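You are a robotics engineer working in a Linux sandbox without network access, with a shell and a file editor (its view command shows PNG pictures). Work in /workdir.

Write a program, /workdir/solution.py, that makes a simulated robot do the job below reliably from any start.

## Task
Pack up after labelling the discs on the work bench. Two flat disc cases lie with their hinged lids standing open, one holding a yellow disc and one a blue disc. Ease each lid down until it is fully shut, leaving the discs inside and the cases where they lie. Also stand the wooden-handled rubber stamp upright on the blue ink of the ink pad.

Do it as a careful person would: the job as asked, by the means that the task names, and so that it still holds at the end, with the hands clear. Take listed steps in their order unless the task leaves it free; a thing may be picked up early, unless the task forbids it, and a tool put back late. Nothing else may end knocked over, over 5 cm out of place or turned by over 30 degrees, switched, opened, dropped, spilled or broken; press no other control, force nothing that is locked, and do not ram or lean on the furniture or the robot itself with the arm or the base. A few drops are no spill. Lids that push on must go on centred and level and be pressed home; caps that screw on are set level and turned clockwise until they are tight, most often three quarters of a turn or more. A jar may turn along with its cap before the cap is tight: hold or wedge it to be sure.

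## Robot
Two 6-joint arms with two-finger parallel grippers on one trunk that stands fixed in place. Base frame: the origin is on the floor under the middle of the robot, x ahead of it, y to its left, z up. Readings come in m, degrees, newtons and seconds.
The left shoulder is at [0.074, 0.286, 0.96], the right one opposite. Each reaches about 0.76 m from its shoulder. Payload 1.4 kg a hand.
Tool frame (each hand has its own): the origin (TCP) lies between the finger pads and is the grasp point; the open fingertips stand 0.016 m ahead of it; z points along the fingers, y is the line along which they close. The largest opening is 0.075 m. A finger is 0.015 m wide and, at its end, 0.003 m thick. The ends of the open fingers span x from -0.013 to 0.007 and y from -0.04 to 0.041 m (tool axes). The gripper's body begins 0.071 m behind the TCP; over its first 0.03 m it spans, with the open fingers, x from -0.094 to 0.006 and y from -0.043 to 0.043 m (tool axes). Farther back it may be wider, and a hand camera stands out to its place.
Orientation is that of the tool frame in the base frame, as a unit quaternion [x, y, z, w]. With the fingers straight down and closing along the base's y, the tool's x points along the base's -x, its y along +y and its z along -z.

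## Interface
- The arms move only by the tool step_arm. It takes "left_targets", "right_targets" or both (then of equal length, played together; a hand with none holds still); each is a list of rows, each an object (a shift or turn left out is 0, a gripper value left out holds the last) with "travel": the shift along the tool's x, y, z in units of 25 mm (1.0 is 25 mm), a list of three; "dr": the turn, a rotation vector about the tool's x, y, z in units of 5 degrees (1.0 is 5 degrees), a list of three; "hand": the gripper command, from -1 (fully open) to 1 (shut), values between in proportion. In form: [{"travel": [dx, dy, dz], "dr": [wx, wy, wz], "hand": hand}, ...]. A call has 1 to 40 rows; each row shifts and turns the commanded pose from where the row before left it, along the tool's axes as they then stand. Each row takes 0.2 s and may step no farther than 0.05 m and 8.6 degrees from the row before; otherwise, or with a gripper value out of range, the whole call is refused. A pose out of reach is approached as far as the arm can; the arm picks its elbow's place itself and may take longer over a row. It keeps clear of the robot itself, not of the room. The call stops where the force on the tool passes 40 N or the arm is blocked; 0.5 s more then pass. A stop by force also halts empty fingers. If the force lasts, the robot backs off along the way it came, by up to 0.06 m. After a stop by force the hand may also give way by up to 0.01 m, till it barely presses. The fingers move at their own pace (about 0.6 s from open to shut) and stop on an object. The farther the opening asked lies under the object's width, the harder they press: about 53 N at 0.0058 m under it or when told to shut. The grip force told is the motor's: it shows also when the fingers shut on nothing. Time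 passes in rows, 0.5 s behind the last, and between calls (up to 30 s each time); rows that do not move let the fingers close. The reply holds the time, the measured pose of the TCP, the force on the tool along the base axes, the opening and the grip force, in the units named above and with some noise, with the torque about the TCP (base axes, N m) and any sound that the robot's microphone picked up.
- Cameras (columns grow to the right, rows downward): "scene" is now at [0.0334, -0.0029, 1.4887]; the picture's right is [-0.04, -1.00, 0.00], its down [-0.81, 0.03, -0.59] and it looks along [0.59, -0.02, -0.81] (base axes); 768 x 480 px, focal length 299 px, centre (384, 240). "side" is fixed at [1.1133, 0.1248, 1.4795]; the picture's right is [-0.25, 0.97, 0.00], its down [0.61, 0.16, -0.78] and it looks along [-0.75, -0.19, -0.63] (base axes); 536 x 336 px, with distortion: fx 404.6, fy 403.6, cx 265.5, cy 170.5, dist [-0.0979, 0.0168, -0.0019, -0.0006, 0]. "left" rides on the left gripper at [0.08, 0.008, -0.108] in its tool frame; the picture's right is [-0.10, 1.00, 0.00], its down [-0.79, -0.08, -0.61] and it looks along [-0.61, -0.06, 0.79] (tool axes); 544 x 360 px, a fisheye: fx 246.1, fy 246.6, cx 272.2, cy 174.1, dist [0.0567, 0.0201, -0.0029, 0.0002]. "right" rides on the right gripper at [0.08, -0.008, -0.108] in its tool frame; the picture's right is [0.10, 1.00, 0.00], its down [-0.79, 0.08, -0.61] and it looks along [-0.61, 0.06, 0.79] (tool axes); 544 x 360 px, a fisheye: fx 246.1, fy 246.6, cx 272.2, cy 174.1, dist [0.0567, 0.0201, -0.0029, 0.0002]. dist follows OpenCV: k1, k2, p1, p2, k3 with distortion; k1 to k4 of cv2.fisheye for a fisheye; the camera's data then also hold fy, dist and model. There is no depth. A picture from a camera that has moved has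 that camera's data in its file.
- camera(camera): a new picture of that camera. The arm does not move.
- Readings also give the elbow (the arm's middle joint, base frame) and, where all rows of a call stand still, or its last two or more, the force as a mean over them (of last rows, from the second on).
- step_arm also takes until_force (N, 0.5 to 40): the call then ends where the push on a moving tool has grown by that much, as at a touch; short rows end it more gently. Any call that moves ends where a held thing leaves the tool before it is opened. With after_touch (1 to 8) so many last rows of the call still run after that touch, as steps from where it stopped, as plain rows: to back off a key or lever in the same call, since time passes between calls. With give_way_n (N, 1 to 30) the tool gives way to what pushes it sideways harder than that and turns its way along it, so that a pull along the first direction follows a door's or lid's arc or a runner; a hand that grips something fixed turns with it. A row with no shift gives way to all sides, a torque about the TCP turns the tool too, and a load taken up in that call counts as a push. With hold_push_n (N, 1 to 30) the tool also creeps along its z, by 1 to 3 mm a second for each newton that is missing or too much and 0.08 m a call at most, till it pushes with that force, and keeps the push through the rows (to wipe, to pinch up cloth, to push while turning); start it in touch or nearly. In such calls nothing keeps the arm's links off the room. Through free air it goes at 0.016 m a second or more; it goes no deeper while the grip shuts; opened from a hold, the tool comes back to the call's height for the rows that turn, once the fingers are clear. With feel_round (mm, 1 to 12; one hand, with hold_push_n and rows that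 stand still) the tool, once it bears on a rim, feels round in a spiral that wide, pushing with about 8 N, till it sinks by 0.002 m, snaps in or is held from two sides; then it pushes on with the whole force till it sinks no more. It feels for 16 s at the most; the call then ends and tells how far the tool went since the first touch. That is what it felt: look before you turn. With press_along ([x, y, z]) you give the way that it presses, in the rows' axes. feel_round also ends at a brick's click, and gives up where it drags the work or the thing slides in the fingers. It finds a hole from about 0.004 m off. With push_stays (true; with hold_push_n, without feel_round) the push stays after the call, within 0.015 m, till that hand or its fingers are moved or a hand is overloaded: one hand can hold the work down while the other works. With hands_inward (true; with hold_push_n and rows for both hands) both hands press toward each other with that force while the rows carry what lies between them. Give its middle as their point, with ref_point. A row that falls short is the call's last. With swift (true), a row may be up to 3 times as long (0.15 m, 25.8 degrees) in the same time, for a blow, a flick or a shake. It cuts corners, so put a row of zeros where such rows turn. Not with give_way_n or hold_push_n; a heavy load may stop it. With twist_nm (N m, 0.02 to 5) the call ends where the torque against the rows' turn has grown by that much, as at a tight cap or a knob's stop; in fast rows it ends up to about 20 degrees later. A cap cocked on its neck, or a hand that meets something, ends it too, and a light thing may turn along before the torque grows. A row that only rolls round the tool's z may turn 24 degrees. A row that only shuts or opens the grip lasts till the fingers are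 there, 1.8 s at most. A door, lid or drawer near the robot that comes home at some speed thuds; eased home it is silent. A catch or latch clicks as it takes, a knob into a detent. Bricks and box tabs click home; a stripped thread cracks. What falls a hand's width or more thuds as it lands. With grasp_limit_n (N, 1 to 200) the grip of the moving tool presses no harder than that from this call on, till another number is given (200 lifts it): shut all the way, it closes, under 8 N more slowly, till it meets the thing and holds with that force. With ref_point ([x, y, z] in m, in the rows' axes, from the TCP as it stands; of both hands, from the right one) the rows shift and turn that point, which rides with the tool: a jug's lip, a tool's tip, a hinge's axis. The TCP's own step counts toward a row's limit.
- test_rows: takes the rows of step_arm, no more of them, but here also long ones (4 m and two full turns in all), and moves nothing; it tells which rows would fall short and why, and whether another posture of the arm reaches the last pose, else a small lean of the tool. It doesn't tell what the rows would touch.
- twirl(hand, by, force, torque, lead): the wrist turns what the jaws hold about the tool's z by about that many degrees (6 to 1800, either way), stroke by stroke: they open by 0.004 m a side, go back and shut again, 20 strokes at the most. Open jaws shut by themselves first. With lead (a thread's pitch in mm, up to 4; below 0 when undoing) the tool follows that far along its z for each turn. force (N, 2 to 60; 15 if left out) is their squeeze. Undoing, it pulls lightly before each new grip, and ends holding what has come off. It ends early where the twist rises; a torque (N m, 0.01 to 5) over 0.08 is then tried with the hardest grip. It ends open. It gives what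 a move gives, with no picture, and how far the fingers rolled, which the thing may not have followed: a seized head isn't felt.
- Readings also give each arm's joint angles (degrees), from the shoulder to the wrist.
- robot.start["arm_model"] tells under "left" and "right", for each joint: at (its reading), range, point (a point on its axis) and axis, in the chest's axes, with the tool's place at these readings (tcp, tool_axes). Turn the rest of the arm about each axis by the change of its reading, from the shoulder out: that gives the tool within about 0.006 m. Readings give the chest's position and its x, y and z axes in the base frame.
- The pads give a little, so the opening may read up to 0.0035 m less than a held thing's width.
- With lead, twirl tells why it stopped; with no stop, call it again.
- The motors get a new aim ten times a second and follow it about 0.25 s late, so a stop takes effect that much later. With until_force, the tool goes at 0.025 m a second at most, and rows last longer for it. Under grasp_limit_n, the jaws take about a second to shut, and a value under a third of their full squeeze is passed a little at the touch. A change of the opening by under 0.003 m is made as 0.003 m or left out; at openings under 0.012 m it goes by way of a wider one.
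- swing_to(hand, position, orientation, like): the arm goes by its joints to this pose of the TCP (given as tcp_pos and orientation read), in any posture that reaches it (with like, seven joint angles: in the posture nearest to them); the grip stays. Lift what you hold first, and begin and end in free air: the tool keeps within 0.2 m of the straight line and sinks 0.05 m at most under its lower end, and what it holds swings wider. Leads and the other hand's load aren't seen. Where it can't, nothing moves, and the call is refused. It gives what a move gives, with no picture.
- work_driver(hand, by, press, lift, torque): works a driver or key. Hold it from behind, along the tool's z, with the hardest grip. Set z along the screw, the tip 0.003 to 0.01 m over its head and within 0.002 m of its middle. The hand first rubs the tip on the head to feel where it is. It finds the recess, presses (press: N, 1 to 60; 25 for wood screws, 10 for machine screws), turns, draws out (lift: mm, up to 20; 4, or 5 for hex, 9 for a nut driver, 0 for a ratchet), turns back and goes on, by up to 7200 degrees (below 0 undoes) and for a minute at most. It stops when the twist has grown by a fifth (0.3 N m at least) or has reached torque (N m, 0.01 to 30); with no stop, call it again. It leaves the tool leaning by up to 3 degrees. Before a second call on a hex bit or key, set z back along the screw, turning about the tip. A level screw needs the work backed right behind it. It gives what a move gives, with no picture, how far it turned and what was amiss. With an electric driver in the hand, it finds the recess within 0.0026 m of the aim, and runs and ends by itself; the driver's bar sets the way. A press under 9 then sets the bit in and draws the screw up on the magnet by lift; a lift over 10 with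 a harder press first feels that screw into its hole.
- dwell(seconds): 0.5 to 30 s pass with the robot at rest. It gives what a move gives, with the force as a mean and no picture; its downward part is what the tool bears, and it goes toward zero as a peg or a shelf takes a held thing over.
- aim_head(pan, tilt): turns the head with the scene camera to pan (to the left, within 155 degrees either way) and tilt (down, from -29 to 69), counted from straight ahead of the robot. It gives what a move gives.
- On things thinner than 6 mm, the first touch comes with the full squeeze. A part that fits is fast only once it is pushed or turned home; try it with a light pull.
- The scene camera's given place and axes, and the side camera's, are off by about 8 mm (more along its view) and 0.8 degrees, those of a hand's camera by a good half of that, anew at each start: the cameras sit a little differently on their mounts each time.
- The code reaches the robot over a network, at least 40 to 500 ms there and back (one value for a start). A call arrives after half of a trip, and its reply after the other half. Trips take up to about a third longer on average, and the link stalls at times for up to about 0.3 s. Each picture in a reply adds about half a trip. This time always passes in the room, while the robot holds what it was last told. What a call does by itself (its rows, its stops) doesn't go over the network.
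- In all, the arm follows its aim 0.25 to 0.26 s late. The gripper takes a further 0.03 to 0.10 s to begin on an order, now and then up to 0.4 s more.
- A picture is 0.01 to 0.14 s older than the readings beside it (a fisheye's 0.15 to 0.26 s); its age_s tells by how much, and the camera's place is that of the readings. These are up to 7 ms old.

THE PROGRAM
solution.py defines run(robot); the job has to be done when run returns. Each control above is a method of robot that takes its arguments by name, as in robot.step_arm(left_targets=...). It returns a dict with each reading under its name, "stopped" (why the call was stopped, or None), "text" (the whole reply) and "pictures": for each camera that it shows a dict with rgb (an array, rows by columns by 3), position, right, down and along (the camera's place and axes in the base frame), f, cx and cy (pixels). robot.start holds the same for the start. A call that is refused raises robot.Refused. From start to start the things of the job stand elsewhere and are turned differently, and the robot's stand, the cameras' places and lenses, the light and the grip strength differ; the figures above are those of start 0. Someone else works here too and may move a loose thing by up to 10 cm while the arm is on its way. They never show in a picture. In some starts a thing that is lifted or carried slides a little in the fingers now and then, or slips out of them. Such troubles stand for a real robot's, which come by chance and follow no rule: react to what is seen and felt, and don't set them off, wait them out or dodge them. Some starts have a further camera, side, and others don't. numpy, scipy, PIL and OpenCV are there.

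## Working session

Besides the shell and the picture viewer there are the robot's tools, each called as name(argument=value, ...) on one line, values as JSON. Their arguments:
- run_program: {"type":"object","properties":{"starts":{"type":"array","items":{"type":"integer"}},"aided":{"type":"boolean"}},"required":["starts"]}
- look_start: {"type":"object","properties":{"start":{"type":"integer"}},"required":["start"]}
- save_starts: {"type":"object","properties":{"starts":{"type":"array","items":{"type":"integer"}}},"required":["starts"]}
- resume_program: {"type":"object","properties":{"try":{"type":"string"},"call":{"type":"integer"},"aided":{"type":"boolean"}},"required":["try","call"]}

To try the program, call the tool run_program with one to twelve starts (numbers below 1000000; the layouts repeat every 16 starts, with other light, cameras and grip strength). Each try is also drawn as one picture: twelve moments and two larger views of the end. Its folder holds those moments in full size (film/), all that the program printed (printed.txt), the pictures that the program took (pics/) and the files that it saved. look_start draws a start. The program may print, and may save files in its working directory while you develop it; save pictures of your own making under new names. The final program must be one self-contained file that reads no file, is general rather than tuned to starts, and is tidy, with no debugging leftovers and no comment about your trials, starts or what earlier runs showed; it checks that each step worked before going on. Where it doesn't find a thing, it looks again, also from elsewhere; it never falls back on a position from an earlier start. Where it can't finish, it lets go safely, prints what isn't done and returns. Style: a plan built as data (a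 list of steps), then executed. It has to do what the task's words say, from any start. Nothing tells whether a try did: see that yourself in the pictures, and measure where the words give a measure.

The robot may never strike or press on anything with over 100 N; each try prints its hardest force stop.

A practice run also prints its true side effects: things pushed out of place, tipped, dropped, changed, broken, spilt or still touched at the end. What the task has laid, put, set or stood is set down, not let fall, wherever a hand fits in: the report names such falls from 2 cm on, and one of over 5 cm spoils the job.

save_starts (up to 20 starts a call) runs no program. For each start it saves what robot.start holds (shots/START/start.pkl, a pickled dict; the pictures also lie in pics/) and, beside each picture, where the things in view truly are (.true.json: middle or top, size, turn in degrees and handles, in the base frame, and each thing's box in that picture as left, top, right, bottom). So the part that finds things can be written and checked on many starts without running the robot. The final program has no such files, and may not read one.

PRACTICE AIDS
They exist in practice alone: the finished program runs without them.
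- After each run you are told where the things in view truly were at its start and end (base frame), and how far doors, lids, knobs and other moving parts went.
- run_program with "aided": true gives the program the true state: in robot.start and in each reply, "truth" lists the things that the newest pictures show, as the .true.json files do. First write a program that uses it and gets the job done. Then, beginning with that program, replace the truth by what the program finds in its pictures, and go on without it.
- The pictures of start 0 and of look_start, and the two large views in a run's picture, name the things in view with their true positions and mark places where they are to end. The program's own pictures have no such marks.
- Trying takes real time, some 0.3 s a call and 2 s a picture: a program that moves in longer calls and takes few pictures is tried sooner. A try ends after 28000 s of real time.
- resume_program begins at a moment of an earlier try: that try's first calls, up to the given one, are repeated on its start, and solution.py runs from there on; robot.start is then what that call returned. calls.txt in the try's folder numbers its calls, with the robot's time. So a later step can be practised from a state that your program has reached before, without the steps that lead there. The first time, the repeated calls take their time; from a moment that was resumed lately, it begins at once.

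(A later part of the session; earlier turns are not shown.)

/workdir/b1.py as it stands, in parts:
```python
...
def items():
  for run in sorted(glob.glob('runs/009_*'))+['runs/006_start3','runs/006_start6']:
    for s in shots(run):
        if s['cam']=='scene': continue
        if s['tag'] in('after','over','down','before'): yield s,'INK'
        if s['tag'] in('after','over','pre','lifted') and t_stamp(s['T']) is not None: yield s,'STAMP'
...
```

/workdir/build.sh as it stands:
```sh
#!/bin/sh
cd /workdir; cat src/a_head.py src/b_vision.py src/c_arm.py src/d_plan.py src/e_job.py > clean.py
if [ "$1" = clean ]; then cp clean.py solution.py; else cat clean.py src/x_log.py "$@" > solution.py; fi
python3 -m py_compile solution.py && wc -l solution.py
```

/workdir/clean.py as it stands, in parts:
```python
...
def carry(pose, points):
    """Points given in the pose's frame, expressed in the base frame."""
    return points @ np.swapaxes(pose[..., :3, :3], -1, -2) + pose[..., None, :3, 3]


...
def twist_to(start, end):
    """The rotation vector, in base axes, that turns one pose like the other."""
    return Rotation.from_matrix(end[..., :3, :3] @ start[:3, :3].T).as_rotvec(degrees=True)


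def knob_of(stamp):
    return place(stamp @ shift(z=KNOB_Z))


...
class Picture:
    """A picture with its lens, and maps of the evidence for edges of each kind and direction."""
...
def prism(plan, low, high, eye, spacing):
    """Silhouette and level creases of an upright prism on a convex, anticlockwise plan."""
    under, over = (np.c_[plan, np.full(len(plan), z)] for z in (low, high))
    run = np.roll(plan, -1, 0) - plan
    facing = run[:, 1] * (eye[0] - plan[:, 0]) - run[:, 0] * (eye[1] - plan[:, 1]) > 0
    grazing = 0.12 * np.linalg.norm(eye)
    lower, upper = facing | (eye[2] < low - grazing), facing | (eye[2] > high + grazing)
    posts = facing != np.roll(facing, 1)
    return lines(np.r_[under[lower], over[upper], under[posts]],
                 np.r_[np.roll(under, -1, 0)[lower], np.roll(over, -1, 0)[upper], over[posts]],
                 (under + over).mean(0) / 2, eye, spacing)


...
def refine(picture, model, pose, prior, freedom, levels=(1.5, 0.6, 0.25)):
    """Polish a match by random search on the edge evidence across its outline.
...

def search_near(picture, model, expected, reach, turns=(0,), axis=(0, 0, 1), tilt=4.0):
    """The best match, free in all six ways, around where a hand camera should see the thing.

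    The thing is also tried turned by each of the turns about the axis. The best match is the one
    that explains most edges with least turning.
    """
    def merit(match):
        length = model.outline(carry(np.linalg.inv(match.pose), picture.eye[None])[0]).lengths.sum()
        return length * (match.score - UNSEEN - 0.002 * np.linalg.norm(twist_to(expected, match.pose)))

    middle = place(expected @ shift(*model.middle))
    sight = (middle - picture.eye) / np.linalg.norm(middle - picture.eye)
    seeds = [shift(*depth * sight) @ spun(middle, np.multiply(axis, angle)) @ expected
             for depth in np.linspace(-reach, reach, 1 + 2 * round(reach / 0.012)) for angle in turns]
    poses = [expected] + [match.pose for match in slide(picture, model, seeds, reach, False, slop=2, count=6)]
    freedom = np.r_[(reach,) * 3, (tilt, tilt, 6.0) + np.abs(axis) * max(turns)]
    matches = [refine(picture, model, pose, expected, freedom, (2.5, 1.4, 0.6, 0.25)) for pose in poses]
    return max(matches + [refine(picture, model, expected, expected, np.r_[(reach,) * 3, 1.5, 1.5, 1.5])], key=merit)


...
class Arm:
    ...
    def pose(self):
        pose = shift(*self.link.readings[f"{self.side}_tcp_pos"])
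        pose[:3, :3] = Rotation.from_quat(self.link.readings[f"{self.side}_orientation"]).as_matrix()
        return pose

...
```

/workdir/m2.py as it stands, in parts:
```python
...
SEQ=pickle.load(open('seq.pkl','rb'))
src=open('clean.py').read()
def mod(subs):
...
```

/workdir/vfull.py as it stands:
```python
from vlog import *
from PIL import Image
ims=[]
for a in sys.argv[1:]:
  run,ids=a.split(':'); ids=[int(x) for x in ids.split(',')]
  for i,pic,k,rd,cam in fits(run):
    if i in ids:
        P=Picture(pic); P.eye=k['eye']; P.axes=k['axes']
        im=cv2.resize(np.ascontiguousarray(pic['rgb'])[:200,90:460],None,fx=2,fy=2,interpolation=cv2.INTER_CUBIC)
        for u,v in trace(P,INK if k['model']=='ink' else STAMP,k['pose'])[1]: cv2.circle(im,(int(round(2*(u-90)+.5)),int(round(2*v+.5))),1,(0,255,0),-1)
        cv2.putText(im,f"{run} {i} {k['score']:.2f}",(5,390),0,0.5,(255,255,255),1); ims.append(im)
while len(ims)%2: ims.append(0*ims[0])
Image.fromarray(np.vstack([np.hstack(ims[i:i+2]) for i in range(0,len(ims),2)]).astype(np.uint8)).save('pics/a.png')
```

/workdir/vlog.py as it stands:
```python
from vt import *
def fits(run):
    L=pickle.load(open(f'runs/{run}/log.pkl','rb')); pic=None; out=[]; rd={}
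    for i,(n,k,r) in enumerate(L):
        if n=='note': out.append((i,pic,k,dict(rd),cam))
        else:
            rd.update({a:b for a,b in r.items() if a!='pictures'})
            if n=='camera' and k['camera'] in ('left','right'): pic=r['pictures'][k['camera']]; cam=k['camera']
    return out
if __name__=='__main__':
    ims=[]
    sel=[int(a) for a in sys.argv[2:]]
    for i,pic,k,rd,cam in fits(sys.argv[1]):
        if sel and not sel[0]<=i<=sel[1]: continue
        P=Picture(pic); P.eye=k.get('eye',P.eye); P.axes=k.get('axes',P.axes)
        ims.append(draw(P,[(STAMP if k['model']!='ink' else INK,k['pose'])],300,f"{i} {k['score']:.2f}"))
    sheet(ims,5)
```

```bash
cd /workdir && sed -n '9,30p' runs/032_start324/rep.txt | cut -c1-170; cat src/x_drop.py; ./build.sh src/x_drop.py
```

```text
   65 #26 find_ink (688 -37 774 h-98 l0)  [0.9s]
   65 #26   stamp_matches 1.65 (346 88 760 h173 l0) next 0.65
   65 #26 find_stamp (346 88 760 h173 l0)  [2.3s]
   65 #26 plan_stamp_move right cost 0.7 tilt 60 -> (688 -37 774 h82 l0)  [0.2s]
   78 #30 search_near 0.63 (348 104 769 h173 l8) plain d [-4.1 10.2  8.6] [0.4s]
   78 #30 plan_stamp_move right cost 0.7 tilt 60 -> (688 -37 774 h82 l0)  [0.1s]
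   84 #36 search_near 0.62 (339 93 766 h173 l0) plain d [ 1.1 -0.3  1.2] [0.2s]
   87 #40 search_near 0.57 (335 99 768 h175 l2) plain d [-2.   3.3  1.1] [0.2s]
   91 #45 search_near 0.58 (336 100 769 h176 l2) plain d [-0.8  1.4  2.3] [0.2s]
   95 #46 take_stamp (336 99 769 h176 l0) droop [-7.4  4.6  0. ] gap 0.0295 kit [-5.6  1.5 -3.1] [1.0s]
   99 #48   !! step_arm stopped in row 3 (right hand): the held thing left the tool; the commanded pose is now the measured one None
  109 #51 find_ink (687 -37 774 h-98 l0)  [0.7s]
  109 #51 find_stamp_on_ink None  [0.5s]
  109 #52 find_ink (687 -37 774 h-98 l0)  [0.9s]
  109 #52   stamp_matches 1.66 (365 96 760 h-0 l0) next 0.67
  109 #52 find_stamp (365 96 760 h-0 l0)  [10.0s]
  109 #52 plan_stamp_move right cost 0.8 tilt 60 -> (687 -37 774 h-98 l0)  [0.2s]
  131 #56 search_near 0.64 (367 115 765 h0 l7) plain d [-3.4 14.1  4.4] [0.4s]
  131 #56 plan_stamp_move right cost 0.8 tilt 60 -> (687 -37 774 h-98 l0)  [0.1s]
  134 #60 search_near 0.65 (357 107 764 h0 l0) plain d [-0.1  0.3  1.2] [0.2s]
  137 #64 search_near 0.60 (355 111 765 h1 l3) plain d [-0.8  0.9  1.1] [0.2s]
  141 #69 search_near 0.63 (355 109 767 h2 l1) plain d [-0.8  1.5  3.5] [0.2s]

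# ==== development: let the stamp go on the way, to practise the recovery
_deliver=deliver; _DROPS=[1]
def deliver(job,load,target,ink,to_hand,patience=3):
    if not _DROPS[0]: return _deliver(job,load,target,ink,to_hand,patience)
    _DROPS[0]-=1
    rng=np.random.default_rng(int(abs(job.link.robot.start['left_tcp_pos'][0]*1e4)+abs(job.link.robot.start['right_tcp_pos'][1]*1e6)))
    path=shift(z=load.sag)@carry_path(load.pose,to_hand@target,0.008,3.0)
    path=path[:max(1,int(len(path)*rng.uniform(0,0.95)))]
    load.arm.reach(path@load.grasp,tolerance=0.008)
    ang=rng.choice([-1,1])*rng.uniform(22,30); ax=load.pose[:3,0]
    opts=[shift(z=0.012)@spun(knob_of(load.pose),ax*a)@load.arm.aim for a in (ang,-ang)]
    t=max(opts,key=lambda t:min(load.arm.slack(t),15)+min(clearance(t,hand(0.075),job.obstacles(ink)),0.03)*1000)
    load.arm.move([t],step=0.01,swing=5.0)
    load.arm.follow([load.arm.aim]*4,opening=FULL_OPENING)
    _say('DROPPED',_P(load.pose))
    raise Setback('dropped for practice')
1413 solution.py
```

run_program(starts=[240,241,242,243,244,245,246,247], aided=true)

```text
start 240: the program ran to its end; ended at 414 s after 173 calls; force stops 0; side effects: none; picture: runs/033_start240/film.png
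truly, at the start (base frame, m): mix disc case lid middle [0.5, -0.297, 0.833], turned to 100.0 degrees (shut 0.0, open 170.0); backup disc case lid middle [0.5, 0.053, 0.833], turned to 100.0 degrees (shut 0.0, open 170.0); rubber stamp middle [0.33, -0.05, 0.799], turned 13.0 degrees; ink pad top [0.643, -0.19, 0.774], turned -6.0 degrees; backup disc case middle [0.5, 0.122, 0.764], turned -180.0 degrees; backup disc middle [0.5, 0.13, 0.765], turned -180.0 degrees; mix disc case middle [0.5, -0.228, 0.764], turned -180.0 degrees; mix disc middle [0.5, -0.22, 0.765], turned -180.0 degrees
truly, at the end (base frame, m): mix disc case lid middle [0.5, -0.222, 0.77], turned to -0.0 degrees (shut 0.0, open 170.0); backup disc case lid middle [0.5, 0.128, 0.77], turned to -0.0 degrees (shut 0.0, open 170.0); rubber stamp middle [0.642, -0.188, 0.813], turned 174.0 degrees; ink pad top [0.644, -0.19, 0.774], turned -6.0 degrees; track sheet middle [0.58, 0.39, 0.76], turned -86.0 degrees; mix disc case middle [0.5, -0.228, 0.764], turned 180.0 degrees; mix disc middle [0.5, -0.22, 0.765], turned 180.0 degrees
truly, parts that move: mix disc case lid turns from 0 (shut) to 170 (open) degrees: 100 at the start, -0 to 100 on the way, -0 at the end; backup disc case lid turns from 0 (shut) to 170 (open) degrees: 100 at the start, -0 to 100 on the way, -0 at the end; desk fan vanes turns from 0 (shut) to 180 (open) degrees: -0 at the start, -0 to -0 on the way, -0 at the end; desk fan speed dial turns from 0 (shut) to 120 (open) degrees: 0 at the start, 0 to 0 on the way, 0 at the end; kitchen scale tare button slides from 0 (shut) to 2 (open) mm: -0 at the start, -0 to -0 on the way, -0 at the end; spray bottle trigger turns from 0 (shut) to 20 (open) degrees: -0 at the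 start, -0 to -0 on the way, -0 at the end
Setback: dropped for practice
Setback: the right arm was stopped: stopped in row 15 (right hand): the held thing left the tool; the commanded pose is now the measured one
Both cases are shut and the stamp stands on the ink.

start 241: the program ran to its end; ended at 311 s after 145 calls; force stops 0; side effects: none; picture: runs/033_start241/film.png
truly, at the start (base frame, m): mix disc case lid middle [0.5, -0.297, 0.833], turned to 100.0 degrees (shut 0.0, open 170.0); backup disc case lid middle [0.5, 0.053, 0.833], turned to 100.0 degrees (shut 0.0, open 170.0); rubber stamp middle [0.501, -0.081, 0.799], turned -176.0 degrees; ink pad top [0.61, -0.1, 0.774], turned -6.0 degrees; backup disc case middle [0.5, 0.122, 0.764], turned -180.0 degrees; backup disc middle [0.5, 0.13, 0.765], turned -180.0 degrees; mix disc case middle [0.5, -0.228, 0.764], turned -180.0 degrees; mix disc middle [0.5, -0.22, 0.765], turned -180.0 degrees; ink pad middle [0.614, -0.064, 0.768], turned -6.0 degrees
truly, at the end (base frame, m): mix disc case lid middle [0.5, -0.222, 0.77], turned to -0.0 degrees (shut 0.0, open 170.0); backup disc case lid middle [0.5, 0.129, 0.77], turned to -0.0 degrees (shut 0.0, open 170.0); rubber stamp middle [0.611, -0.099, 0.813], turned -4.0 degrees; ink pad top [0.612, -0.1, 0.774], turned -6.0 degrees; mix disc case middle [0.5, -0.229, 0.764], turned -180.0 degrees; mix disc middle [0.5, -0.22, 0.765], turned -180.0 degrees; track sheet middle [0.58, 0.39, 0.76], turned -86.0 degrees
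truly, parts that move: mix disc case lid turns from 0 (shut) to 170 (open) degrees: 100 at the start, -0 to 100 on the way, -0 at the end; backup disc case lid turns from 0 (shut) to 170 (open) degrees: 100 at the start, -0 to 100 on the way, -0 at the end; desk fan vanes turns from 0 (shut) to 180 (open) degrees: -0 at the start, -0 to -0 on the way, -0 at the end; desk fan speed dial turns from 0 (shut) to 120 (open) degrees: 0 at the start, 0 to 0 on the way, 0 at the end; kitchen scale tare button slides from 0 (shut) to 2 (open) mm: -0 at the start, -0 to -0 on the way, -0 at the end
Setback: dropped for practice
Both cases are shut and the stamp stands on the ink.

start 242: the program ran to its end; ended at 455 s after 244 calls; force stops 0; side effects: none; picture: runs/033_start242/film.png
truly, at the start (base frame, m): mix disc case lid middle [0.55, -0.297, 0.833], turned to 100.0 degrees (shut 0.0, open 170.0); backup disc case lid middle [0.55, 0.053, 0.833], turned to 100.0 degrees (shut 0.0, open 170.0); rubber stamp middle [0.342, -0.016, 0.799], turned -82.0 degrees; ink pad top [0.716, -0.055, 0.774], turned -25.0 degrees; backup disc case middle [0.55, 0.122, 0.764], turned -180.0 degrees; backup disc middle [0.55, 0.13, 0.765], turned -180.0 degrees
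truly, at the end (base frame, m): mix disc case lid middle [0.55, -0.221, 0.77], turned to -0.0 degrees (shut 0.0, open 170.0); backup disc case lid middle [0.55, 0.129, 0.77], turned to -0.0 degrees (shut 0.0, open 170.0); rubber stamp middle [0.72, -0.057, 0.813], turned -23.0 degrees; ink pad top [0.722, -0.053, 0.774], turned -25.0 degrees
truly, parts that move: mix disc case lid turns from 0 (shut) to 170 (open) degrees: 100 at the start, -0 to 100 on the way, -0 at the end; backup disc case lid turns from 0 (shut) to 170 (open) degrees: 100 at the start, -0 to 100 on the way, -0 at the end; desk fan vanes turns from 0 (shut) to 180 (open) degrees: -0 at the start, -0 to -0 on the way, -0 at the end; desk fan speed dial turns from 0 (shut) to 120 (open) degrees: 0 at the start, 0 to 0 on the way, 0 at the end; kitchen scale tare button slides from 0 (shut) to 2 (open) mm: -0 at the start, -0 to -0 on the way, -0 at the end; spray bottle trigger turns from 0 (shut) to 20 (open) degrees: -0 at the start, -0 to -0 on the way, -0 at the end
Setback: dropped for practice
Both cases are shut and the stamp stands on the ink.

start 243: the program ran to its end; ended at 230 s after 92 calls; force stops 0; side effects: none; picture: runs/033_start243/film.png
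truly, at the start (base frame, m): mix disc case lid middle [0.5, -0.247, 0.833], turned to 100.0 degrees (shut 0.0, open 170.0); backup disc case lid middle [0.5, 0.103, 0.833], turned to 100.0 degrees (shut 0.0, open 170.0); rubber stamp middle [0.323, 0.107, 0.799], turned -92.0 degrees; ink pad top [0.573, -0.011, 0.774], turned -89.0 degrees; backup disc middle [0.5, 0.18, 0.765], turned -180.0 degrees; backup disc case middle [0.5, 0.172, 0.764], turned -180.0 degrees; ink pad middle [0.609, -0.01, 0.768], turned -89.0 degrees; mix disc case middle [0.5, -0.178, 0.764], turned -180.0 degrees; mix disc middle [0.5, -0.17, 0.765], turned -180.0 degrees
truly, at the end (base frame, m): mix disc case lid middle [0.5, -0.172, 0.77], turned to -0.0 degrees (shut 0.0, open 170.0); backup disc case lid middle [0.5, 0.178, 0.77], turned to -0.0 degrees (shut 0.0, open 170.0); rubber stamp middle [0.576, -0.011, 0.813], turned 91.0 degrees; ink pad top [0.573, -0.01, 0.774], turned -89.0 degrees; track sheet middle [0.58, 0.44, 0.76], turned -86.0 degrees; backup disc middle [0.5, 0.18, 0.765], turned -180.0 degrees; mix disc case middle [0.5, -0.178, 0.764], turned -180.0 degrees
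truly, parts that move: mix disc case lid turns from 0 (shut) to 170 (open) degrees: 100 at the start, -0 to 100 on the way, -0 at the end; backup disc case lid turns from 0 (shut) to 170 (open) degrees: 100 at the start, -0 to 100 on the way, -0 at the end; desk fan vanes turns from 0 (shut) to 180 (open) degrees: -0 at the start, -0 to -0 on the way, -0 at the end; desk fan speed dial turns from 0 (shut) to 120 (open) degrees: 0 at the start, 0 to 0 on the way, 0 at the end; kitchen scale tare button slides from 0 (shut) to 2 (open) mm: -0 at the start, -0 to -0 on the way, -0 at the end; spray bottle trigger turns from 0 (shut) to 20 (open) degrees: -0 at the start, -0 to -0 on the way, -0 at the end
Setback: dropped for practice
Both cases are shut and the stamp stands on the ink.

start 244: the program ran to its end; ended at 590 s after 172 calls; force stops 0; side effects: stamp tipped; ink pad was pushed out of place; picture: runs/033_start244/film.png
truly, at the start (base frame, m): mix disc case lid middle [0.5, -0.297, 0.833], turned to 100.0 degrees (shut 0.0, open 170.0); backup disc case lid middle [0.5, 0.053, 0.833], turned to 100.0 degrees (shut 0.0, open 170.0); rubber stamp middle [0.345, 0.082, 0.799], turned 171.0 degrees; ink pad top [0.69, -0.042, 0.774], turned 82.0 degrees; backup disc middle [0.5, 0.13, 0.765], turned -180.0 degrees; backup disc case middle [0.5, 0.122, 0.764], turned -180.0 degrees; mix disc case middle [0.5, -0.228, 0.764], turned -180.0 degrees; mix disc middle [0.5, -0.22, 0.765], turned -180.0 degrees
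truly, at the end (base frame, m): mix disc case lid middle [0.5, -0.222, 0.77], turned to -0.0 degrees (shut 0.0, open 170.0); backup disc case lid middle [0.5, 0.129, 0.77], turned to -0.0 degrees (shut 0.0, open 170.0); rubber stamp middle [0.619, -0.029, 0.777], turned -92.0 degrees; ink pad top [0.745, -0.037, 0.774], turned 88.0 degrees; mix disc case middle [0.5, -0.228, 0.764], turned 180.0 degrees; mix disc middle [0.5, -0.22, 0.765], turned 180.0 degrees; track sheet middle [0.58, 0.39, 0.76], turned -86.0 degrees
truly, parts that move: mix disc case lid turns from 0 (shut) to 170 (open) degrees: 100 at the start, -0 to 100 on the way, -0 at the end; backup disc case lid turns from 0 (shut) to 170 (open) degrees: 100 at the start, -0 to 100 on the way, -0 at the end; desk fan vanes turns from 0 (shut) to 180 (open) degrees: -0 at the start, -0 to -0 on the way, -0 at the end; desk fan speed dial turns from 0 (shut) to 120 (open) degrees: 0 at the start, 0 to 0 on the way, 0 at the end; kitchen scale tare button slides from 0 (shut) to 2 (open) mm: -0 at the start, -0 to -0 on the way, -0 at the end; spray bottle trigger turns from 0 (shut) to 20 (open) degrees: -0 at the start, -0 to -0 on the way, -0 at the end
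Setback: dropped for practice
Setback: no hand can take the stamp to the ink
Setback: no hand can take the stamp to the ink
Setback: no hand can take the stamp to the ink
Setback: no hand can take the stamp to the ink
Setback: no hand can take the stamp to the ink
Setback: no hand can take the stamp to the ink
Setback: no hand can take the stamp to the ink
Setback: no hand can take the stamp to the ink
Setback: no hand can take the stamp to the ink
Not done: stand the stamp on the ink

start 245: the program ran to its end; ended at 203 s after 102 calls; force stops 0; side effects: none; picture: runs/033_start245/film.png
truly, at the start (base frame, m): mix disc case lid middle [0.55, -0.247, 0.833], turned to 100.0 degrees (shut 0.0, open 170.0); backup disc case lid middle [0.55, 0.103, 0.833], turned to 100.0 degrees (shut 0.0, open 170.0); rubber stamp middle [0.404, 0.052, 0.799], turned 41.0 degrees; ink pad top [0.694, -0.079, 0.774], turned -144.0 degrees; backup disc case middle [0.55, 0.172, 0.764], turned -180.0 degrees; backup disc middle [0.55, 0.18, 0.765], turned -180.0 degrees
truly, at the end (base frame, m): mix disc case lid middle [0.55, -0.172, 0.77], turned to -0.0 degrees (shut 0.0, open 170.0); backup disc case lid middle [0.55, 0.178, 0.77], turned to -0.0 degrees (shut 0.0, open 170.0); rubber stamp middle [0.699, -0.078, 0.813], turned 36.0 degrees; ink pad top [0.695, -0.078, 0.774], turned -144.0 degrees
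truly, parts that move: mix disc case lid turns from 0 (shut) to 170 (open) degrees: 100 at the start, -0 to 100 on the way, -0 at the end; backup disc case lid turns from 0 (shut) to 170 (open) degrees: 100 at the start, -0 to 100 on the way, -0 at the end; desk fan vanes turns from 0 (shut) to 180 (open) degrees: -0 at the start, -0 to -0 on the way, -0 at the end; desk fan speed dial turns from 0 (shut) to 120 (open) degrees: 0 at the start, 0 to 0 on the way, 0 at the end; spray bottle trigger turns from 0 (shut) to 20 (open) degrees: -0 at the start, -0 to -0 on the way, -0 at the end; kitchen scale tare button slides from 0 (shut) to 2 (open) mm: -0 at the start, -0 to -0 on the way, -0 at the end
Setback: dropped for practice
Both cases are shut and the stamp stands on the ink.

start 246: the program ran to its end; ended at 421 s after 191 calls; force stops 0; side effects: none; picture: runs/033_start246/film.png
truly, at the start (base frame, m): mix disc case lid middle [0.55, -0.297, 0.833], turned to 100.0 degrees (shut 0.0, open 170.0); backup disc case lid middle [0.55, 0.053, 0.833], turned to 100.0 degrees (shut 0.0, open 170.0); rubber stamp middle [0.394, -0.119, 0.799], turned 149.0 degrees; ink pad top [0.729, -0.066, 0.774], turned 19.0 degrees; backup disc case middle [0.55, 0.122, 0.764], turned -180.0 degrees; backup disc middle [0.55, 0.13, 0.765], turned -180.0 degrees
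truly, at the end (base frame, m): mix disc case lid middle [0.55, -0.221, 0.77], turned to -0.0 degrees (shut 0.0, open 170.0); backup disc case lid middle [0.55, 0.129, 0.77], turned to -0.0 degrees (shut 0.0, open 170.0); rubber stamp middle [0.728, -0.066, 0.813], turned -160.0 degrees; ink pad top [0.73, -0.066, 0.774], turned 19.0 degrees
truly, parts that move: mix disc case lid turns from 0 (shut) to 170 (open) degrees: 100 at the start, -0 to 100 on the way, -0 at the end; backup disc case lid turns from 0 (shut) to 170 (open) degrees: 100 at the start, -0 to 100 on the way, -0 at the end; desk fan speed dial turns from 0 (shut) to 120 (open) degrees: 0 at the start, 0 to 0 on the way, 0 at the end; desk fan vanes turns from 0 (shut) to 180 (open) degrees: -0 at the start, -0 to -0 on the way, -0 at the end; kitchen scale tare button slides from 0 (shut) to 2 (open) mm: -0 at the start, -0 to -0 on the way, -0 at the end; spray bottle trigger turns from 0 (shut) to 20 (open) degrees: -0 at the start, -0 to -0 on the way, -0 at the end
Setback: dropped for practice
Both cases are shut and the stamp stands on the ink.

start 247: the program ran to its end; ended at 327 s after 138 calls; force stops 0; side effects: none; picture: runs/033_start247/film.png
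truly, at the start (base frame, m): mix disc case lid middle [0.5, -0.247, 0.833], turned to 100.0 degrees (shut 0.0, open 170.0); backup disc case lid middle [0.5, 0.103, 0.833], turned to 100.0 degrees (shut 0.0, open 170.0); rubber stamp middle [0.465, -0.004, 0.799], turned -107.0 degrees; ink pad top [0.652, 0.031, 0.774], turned -93.0 degrees; backup disc case middle [0.5, 0.172, 0.764], turned -180.0 degrees; backup disc middle [0.5, 0.18, 0.765], turned -180.0 degrees; mix disc case middle [0.5, -0.178, 0.764], turned -180.0 degrees; mix disc middle [0.5, -0.17, 0.765], turned -180.0 degrees
truly, at the end (base frame, m): mix disc case lid middle [0.5, -0.172, 0.77], turned to -0.0 degrees (shut 0.0, open 170.0); backup disc case lid middle [0.5, 0.178, 0.77], turned to -0.0 degrees (shut 0.0, open 170.0); rubber stamp middle [0.655, 0.031, 0.813], turned 88.0 degrees; ink pad top [0.653, 0.028, 0.774], turned -92.0 degrees; track sheet middle [0.58, 0.44, 0.76], turned -86.0 degrees; backup disc middle [0.5, 0.18, 0.765], turned 180.0 degrees
truly, parts that move: mix disc case lid turns from 0 (shut) to 170 (open) degrees: 100 at the start, -0 to 100 on the way, -0 at the end; backup disc case lid turns from 0 (shut) to 170 (open) degrees: 100 at the start, -0 to 100 on the way, -0 at the end; desk fan vanes turns from 0 (shut) to 180 (open) degrees: -0 at the start, -0 to -0 on the way, -0 at the end; desk fan speed dial turns from 0 (shut) to 120 (open) degrees: 0 at the start, 0 to 0 on the way, 0 at the end; kitchen scale tare button slides from 0 (shut) to 2 (open) mm: -0 at the start, -0 to -0 on the way, -0 at the end; spray bottle trigger turns from 0 (shut) to 20 (open) degrees: -0 at the start, -0 to -0 on the way, -0 at the end
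Setback: dropped for practice
Both cases are shut and the stamp stands on the ink.
```

```bash
cd /workdir && sed -n '9,95p' runs/033_start244/rep.txt | cut -c1-175
```

```text
   66 #26 find_ink (692 -38 774 h-98 l0)  [0.7s]
   66 #26   stamp_matches 1.58 (343 86 760 h-7 l0) next 0.57
   66 #26 find_stamp (343 86 760 h-7 l0)  [1.8s]
   66 #26 plan_stamp_move right cost 0.9 tilt 60 -> (692 -38 774 h-98 l0)  [0.2s]
   79 #30 search_near 0.54 (348 107 769 h-5 l8) plain d [-1.7 14.8  8.4] TRUE [0.345, 0.082, 0.821] tilt 0 [0.4s]
   79 #30 plan_stamp_move right cost 0.9 tilt 60 -> (692 -38 774 h-98 l0)  [0.1s]
   81 #33 search_near 0.52 (337 96 765 h-6 l0) plain d [-0.4 -0.8  1.1] TRUE [0.345, 0.082, 0.821] tilt 0 [0.2s]
   86 #38 search_near 0.55 (337 100 767 h-5 l1) plain d [1.  3.6 2.2] TRUE [0.345, 0.082, 0.821] tilt 0 [0.2s]
   91 #43 search_near 0.59 (335 102 770 h-5 l0) plain d [-2.9  2.7  2.5] TRUE [0.345, 0.082, 0.821] tilt 0 [0.2s]
   95 #48 search_near 0.58 (335 102 770 h-4 l0) plain d [0.5 0.1 0.2] TRUE [0.345, 0.082, 0.821] tilt 0 [0.2s]
   99 #49 take_stamp (335 102 770 h-4 l0) droop [-5.7  5.4  0. ] gap 0.0290 kit [-0.3  2.9 -2.9] [1.4s]
  103 #53 search_near 0.52 (338 103 811 h-4 l2) plain d [ 2.9 -0.1 -0. ] TRUE [0.348, 0.084, 0.862] tilt 2 [0.4s]
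  103 #53 look  gap 0.0290 kit [-0.3  0.6 -3. ] pose (338 104 811 h-5 l1) [0.4s]
  113 #57 DROPPED (504 71 837 h-43 l24)
  121 #60 find_ink (694 -39 774 h-97 l0)  [0.9s]
  121 #60 find_stamp_on_ink None  [0.5s]
  121 #61 find_ink (694 -39 774 h-97 l0)  [0.9s]
  121 #61   stamp_matches 1.55 (500 -11 775 h31 l90) next 0.56
  121 #61 find_stamp (500 -11 775 h31 l90)  [12.2s]
  121 #61 plan_stamp_move right cost 29.0 BLOCK tilt -180 -> (392 -20 775 h30 l90)  [9.8s]
  152 #65 search_near 0.49 (501 5 786 h34 l89) plain d [ 2.9 17.5 11.8] TRUE [0.531, -0.066, 0.776] tilt 89 [0.4s]
  152 #65 plan_stamp_move right cost 29.1 BLOCK tilt -180 -> (392 -20 775 h30 l90)  [9.2s]
  164 #68 search_near 0.49 (501 6 787 h34 l90) plain d [0.9 0.8 1.6] TRUE [0.531, -0.066, 0.776] tilt 89 [0.2s]
  170 #74 search_near 0.53 (499 5 784 h34 l90) plain d [-2.5 -1.3 -3.6] TRUE [0.531, -0.066, 0.776] tilt 89 [0.2s]
  176 #80 search_near 0.53 (500 5 778 h33 l87) plain d [-0.1  0.1 -4. ] TRUE [0.531, -0.066, 0.776] tilt 89 [0.3s]
  181 #86 search_near 0.51 (498 4 782 h34 l89) plain d [-0.8 -1.6  4.4] TRUE [0.531, -0.066, 0.776] tilt 89 [0.2s]
  186 #92 search_near 0.54 (500 4 781 h33 l88) plain d [ 1.8 -0.7 -0.5] TRUE [0.531, -0.066, 0.776] tilt 89 [0.3s]
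  189 #96 search_near 0.53 (499 3 782 h34 l90) plain d [ 0.5 -1.1  2.4] TRUE [0.531, -0.066, 0.776] tilt 89 [0.2s]
  192 #97 take_stamp (499 3 782 h34 l90) droop [0. 0. 0.] gap 0.0162 kit [-17.1 -54.7  26.1] [1.5s]
  198 #103 search_near 0.55 (497 2 820 h34 l89) plain d [-1.6  0.6  0.5] TRUE [0.528, -0.066, 0.814] tilt 89 [0.2s]
  198 #103 look  gap 0.0162 kit [-17.1 -53.4  26.4] pose (497 3 819 h34 l89) [0.2s]
  203 #106 search_near 0.56 (377 -15 823 h30 l90) plain d [0.3 0.  0.3] TRUE [0.407, -0.088, 0.819] tilt 89 [0.2s]
  203 #106 look  gap 0.0162 kit [-17.3 -53.5  26. ] pose (376 -15 824 h31 l90) [0.2s]
  207 #110 search_near 0.56 (389 -5 820 h30 l90) plain d [-0.4 -0.5 -0.2] TRUE [0.42, -0.078, 0.815] tilt 89 [0.2s]
  207 #110 look  gap 0.0162 kit [-16.8 -53.6  26.1] pose (389 -5 820 h30 l90) [0.2s]
  227 #127 touch_down True [26.4 64.4] lag [ 1.   2.8 11.2] [0.1s]
  237 #131 find_ink (694 -39 774 h-97 l0)  [0.7s]
  237 #131 find_stamp_on_ink None  [0.5s]
  237 #132 find_ink (694 -39 774 h-97 l0)  [0.8s]
  237 #132   stamp_matches 1.60 (398 -16 775 h26 l90) next 0.62
  237 #132 find_stamp (398 -16 775 h26 l90)  [11.2s]
  237 #132 plan_stamp_move right cost 9.3 tilt 66 -> (694 -39 774 h83 l0)  [0.1s]
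  258 #136 search_near 0.58 (397 -9 770 h31 l86) plain d [ 1.   8.8 -3. ] TRUE [0.427, -0.073, 0.776] tilt 89 [0.4s]
  258 #136 plan_stamp_move right cost 9.7 tilt 66 -> (695 -39 774 h83 l0)  [0.0s]
  261 #140 search_near 0.57 (397 -9 767 h31 l86) plain d [-0.1 -0.1 -3.8] TRUE [0.427, -0.073, 0.776] tilt 89 [0.2s]
  265 #144 search_near 0.56 (393 -9 769 h30 l90) plain d [-4.  -1.3 -2.2] TRUE [0.427, -0.073, 0.776] tilt 89 [0.2s]
  270 #149 search_near 0.60 (390 -10 769 h31 l87) plain d [-1.7 -0.4  1.6] TRUE [0.427, -0.073, 0.776] tilt 89 [0.2s]
  274 #150 take_stamp (390 -10 773 h31 l90) droop [0. 0. 0.] gap 0.0297 kit [-2.1 -7.   4. ] [1.2s]
  280 #155 search_near 0.51 (389 -7 791 h40 l88) plain d [  5.7   8.5 -16.9] TRUE [0.434, -0.066, 0.807] tilt 81 [0.2s]
  280 #155 look  gap 0.0297 kit [-5.   1.1 21.8] pose (389 -7 791 h40 l88) [0.2s]
  288 #158 search_near 0.59 (632 -31 796 h83 l1) plain d [-7.1 -0.9  1.9] TRUE [0.634, -0.042, 0.839] tilt 4 [0.3s]
  288 #158 look  gap 0.0297 kit [-5.2  0.6 18.6] pose (636 -31 795 h83 l1) [0.3s]
  288 #159 find_ink None  [0.8s]
  288 #160 search_near 0.23 (702 -47 759 h-98 l4) ink d [ 13.4 -16.  -11.1] [0.2s]
  293 #163 search_near 0.60 (683 -28 791 h89 l2) plain d [-4.9 -0.6  0.7] TRUE [0.683, -0.037, 0.833] tilt 4 [0.3s]
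  293 #163 look  gap 0.0297 kit [-4.5  0.4 16.3] pose (685 -29 791 h83 l0) [0.4s]
  293 #164 find_ink None  [0.8s]
  293 #165 search_near 0.26 (660 -30 784 h-92 l3) ink d [-28.6   1.4  13.4] [0.2s]
  303 #172 touch_down True [11.8 49.8] lag [ 4.7  5.5 23. ] [0.0s]
  314 #176 find_ink (748 -33 774 h-92 l0)  [0.8s]
  314 #176 find_stamp_on_ink None  [0.6s]
  314 #177 find_ink (748 -34 774 h-93 l0)  [0.7s]
  314 #177   stamp_matches 1.91 (662 -27 775 h-92 l90) next 0.65
  314 #177 find_stamp (662 -27 775 h-92 l90)  [9.6s]
  314 #177 plan_stamp_move SETBACK no hand can take the stamp to the ink
  314 #178 find_ink (748 -33 774 h-92 l0)  [0.7s]
  314 #178 find_stamp_on_ink None  [0.5s]
  314 #179 find_ink (748 -34 774 h-92 l0)  [0.7s]
  314 #179   stamp_matches 1.86 (662 -27 775 h-92 l90) next 0.64
  314 #179 find_stamp (662 -27 775 h-92 l90)  [9.6s]
  314 #179 plan_stamp_move SETBACK no hand can take the stamp to the ink
  314 #180 find_ink (748 -34 774 h-92 l0)  [0.8s]
  314 #180 find_stamp_on_ink None  [0.4s]
  314 #181 find_ink (748 -34 774 h-92 l0)  [0.8s]
  314 #181   stamp_matches 1.91 (662 -27 775 h-92 l90) next 0.56
  314 #181 find_stamp (662 -27 775 h-92 l90)  [9.4s]
  314 #181 plan_stamp_move SETBACK no hand can take the stamp to the ink
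  314 #182 find_ink (748 -33 774 h-92 l0)  [0.7s]
  314 #182 find_stamp_on_ink None  [0.4s]
  314 #183 find_ink (748 -34 774 h-92 l0)  [0.7s]
  314 #183   stamp_matches 1.87 (662 -27 775 h-93 l90) next 0.57
  314 #183 find_stamp (662 -27 775 h-93 l90)  [8.9s]
  314 #183 plan_stamp_move SETBACK no hand can take the stamp to the ink
  314 #184 find_ink (748 -34 774 h-92 l0)  [0.7s]
  314 #184 find_stamp_on_ink None  [0.4s]
  314 #185 find_ink (748 -34 774 h-92 l0)  [0.8s]
  314 #185   stamp_matches 1.90 (662 -27 775 h-92 l90) next 0.65
```

View /workdir/runs/033_start244/film.png

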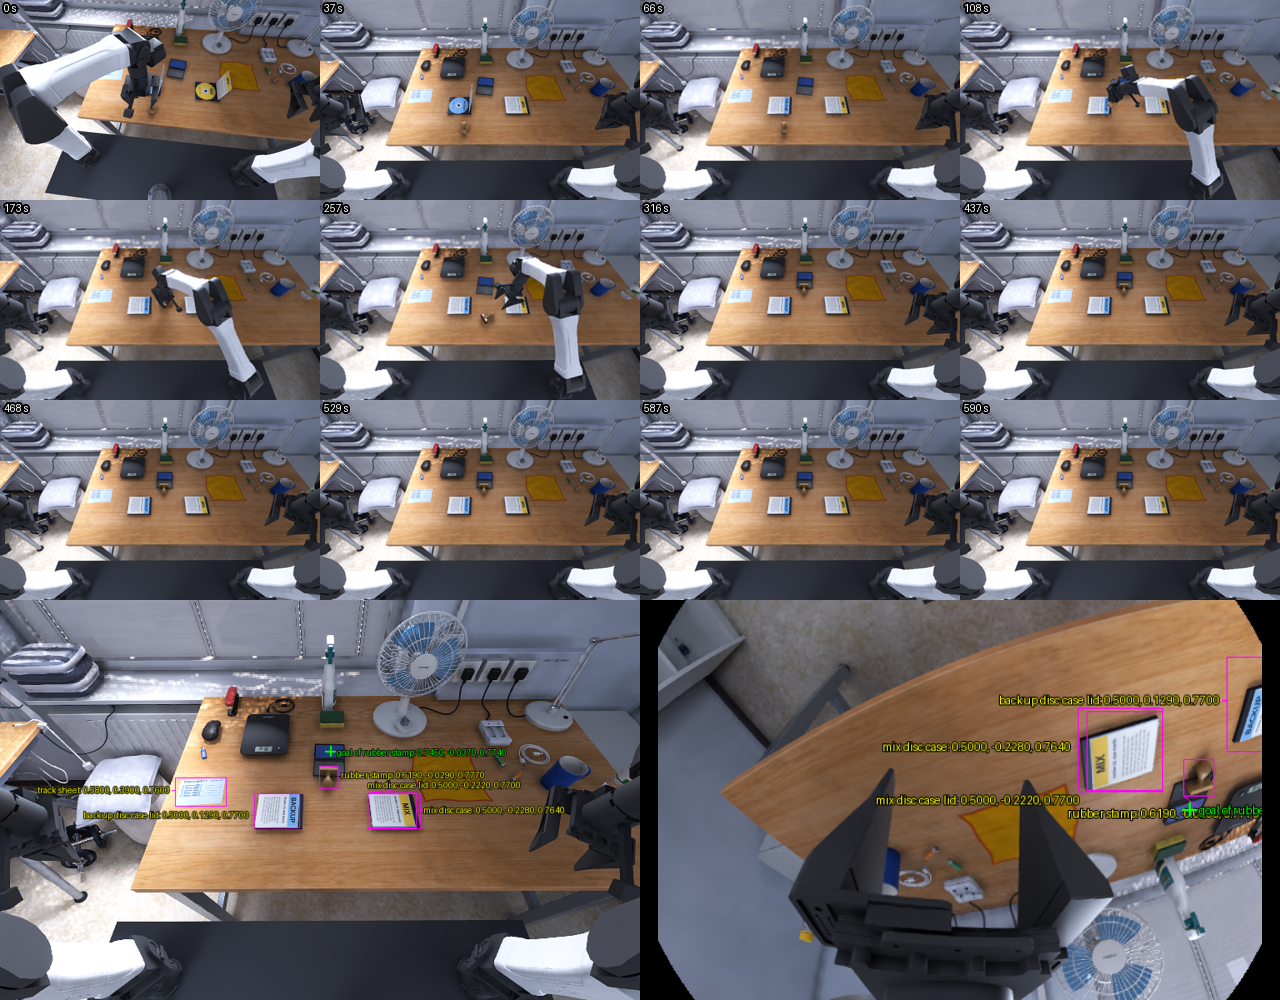

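```bash
cd /workdir && python3 vfull.py 033_start244:149,155,158,160,163,165
```

```text
(no output)
```

View /workdir/pics/a.png

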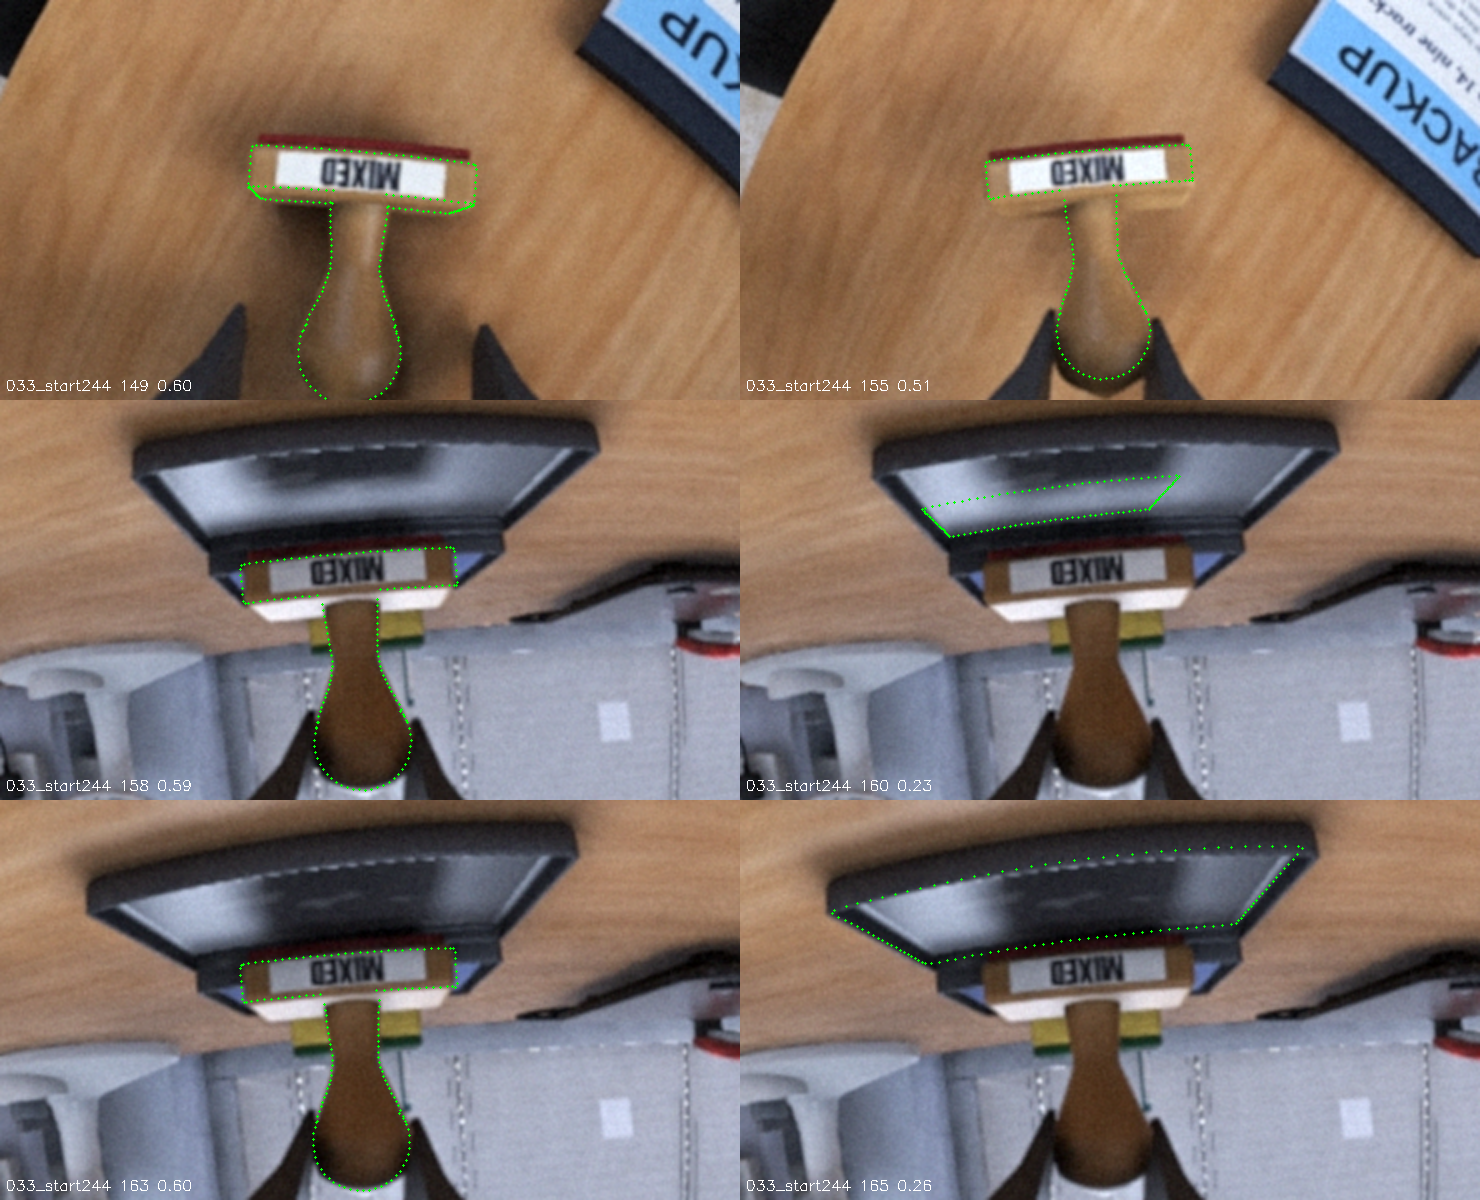

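```bash
cd /workdir && cat m2.py; cat > m4.py <<'E'
from vlog import *
import clean, types
src=open('clean.py').read()
mods={}
for g in ('0.06','0.09','0.12'):
    m=types.ModuleType('c'); exec(src.replace('grazing = 0.12','grazing = '+g),m.__dict__); mods[g]=m
from scipy.spatial.transform import Rotation as Ro
for i,pic,k,rd,cam in fits('033_start244'):
    if i not in (158,163): continue
    tool=np.eye(4); tool[:3,3]=rd[cam+'_tcp_pos']; tool[:3,:3]=Ro.from_quat(rd[cam+'_orientation']).as_matrix()
    for g,m in mods.items():
        P=m.Picture(pic); P.eye=k['eye']; P.axes=k['axes']
        r=m.search_near(P,m.CLOSE_STAMP,k['expected'],0.012,(-24,-12,0,12,24),tool[:3,1],8.0)
        f=m.refine(P,m.CLOSE_STAMP,k['expected'],k['expected'],(0.001,0.001,0.001,1,1,1))
        e=m.carry(np.linalg.inv(r.pose),P.eye[None])[0]
        print(i,g,'%.2f firm %.2f'%(r.score,f.score),np.round(1000*m.knob_of(np.linalg.inv(tool)@r.pose),1),np.round(m.twist_to(k['expected'],r.pose),1),'elev %.2f'%((e[2]-0.015)/np.linalg.norm(e)))
E
python3 m4.py
```

```text
import pickle,numpy as np,sys,types
from multiprocessing import Pool
SEQ=pickle.load(open('seq.pkl','rb'))
src=open('clean.py').read()
def mod(subs):
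    s=src
    for a,b in subs: assert a in s,a; s=s.replace(a,b)
    m=types.ModuleType('m'); exec(s,m.__dict__); return m
V={'base':(mod([]),None),
   'graze.12':(mod([('grazing = 0.06','grazing = 0.12')]),None),
   'kept.08':(mod([]),0.08),
   'both':(mod([('grazing = 0.06','grazing = 0.12')]),0.08)}
C=V['base'][0]
def cam(it):
    c=C.shift(*it['eye']); c[:3,:3]=it['axes'].T; return c
def work(s):
    out={}
    pics=[]
    for it in s['items']:
        P=C.Picture(it['pic']); P.eye,P.axes=it['eye'],it['axes']; pics.append(P)
    for name,(M,keep) in V.items():
        if not s['held'] and keep: continue
        R=[]
        if s['held']:
            E=cur=np.linalg.inv(cam(s['items'][0]))@s['items'][0]['expected']
            for it,P in zip(s['items'],pics):
                exp=cam(it)@cur; turns,tilt=((-24,-12,0,12,24),8.0) if M.upright(exp) else ((0,),2.0)
                m=M.search_near(P,M.CLOSE_STAMP,exp,0.012,turns,it['tool'][:3,1],tilt); ks=0
                if keep:
                    k=M.refine(P,M.CLOSE_STAMP,exp,exp,(0.001,0.001,0.001,1.0,1.0,1.0)); ks=k.score
                    if m.score<k.score+keep: m=k
                if m.score>0.46: cur=np.linalg.inv(cam(it))@m.pose
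                R.append((C.twist_to(E,cur)[0],m.score,ks))
        else:
            for it,P in list(zip(s['items'],pics))[1:]:
                m=M.search_near(P,M.CLOSE_STAMP,it['expected'],0.015,(0,),tilt=8.0)
                R.append((np.linalg.norm(C.twist_to(it['expected'],m.pose)[:2]),m.score,0))
        out[name]=np.array(R)
    return s['run'],s['items'][0]['i'],s['held'],out
if __name__=='__main__':
    with Pool(2) as p: R=p.map(work,SEQ,1)
    pickle.dump(R,open('m2.pkl','wb'))
158 0.06 0.62 firm 0.52 [-2.5 -0.1 13.1] [ 0.8  5.2 -0.5] elev 0.02
158 0.09 0.59 firm 0.52 [-4.1  0.2 15. ] [ 0.4 -0.2  0.4] elev 0.10
158 0.12 0.59 firm 0.55 [-3.8  0.2 14.6] [0.4 0.7 0.4] elev 0.09
163 0.06 0.60 firm 0.58 [-2.5  0.1 12.6] [ 0.9  4.  -0.4] elev 0.02
163 0.09 0.60 firm 0.58 [-3.5  0.  13.7] [ 1.1  1.8 -1. ] elev 0.06
163 0.12 0.60 firm 0.57 [-3.8 -0.2 13.8] [ 1.7 -0.6  6.8] elev 0.09
```

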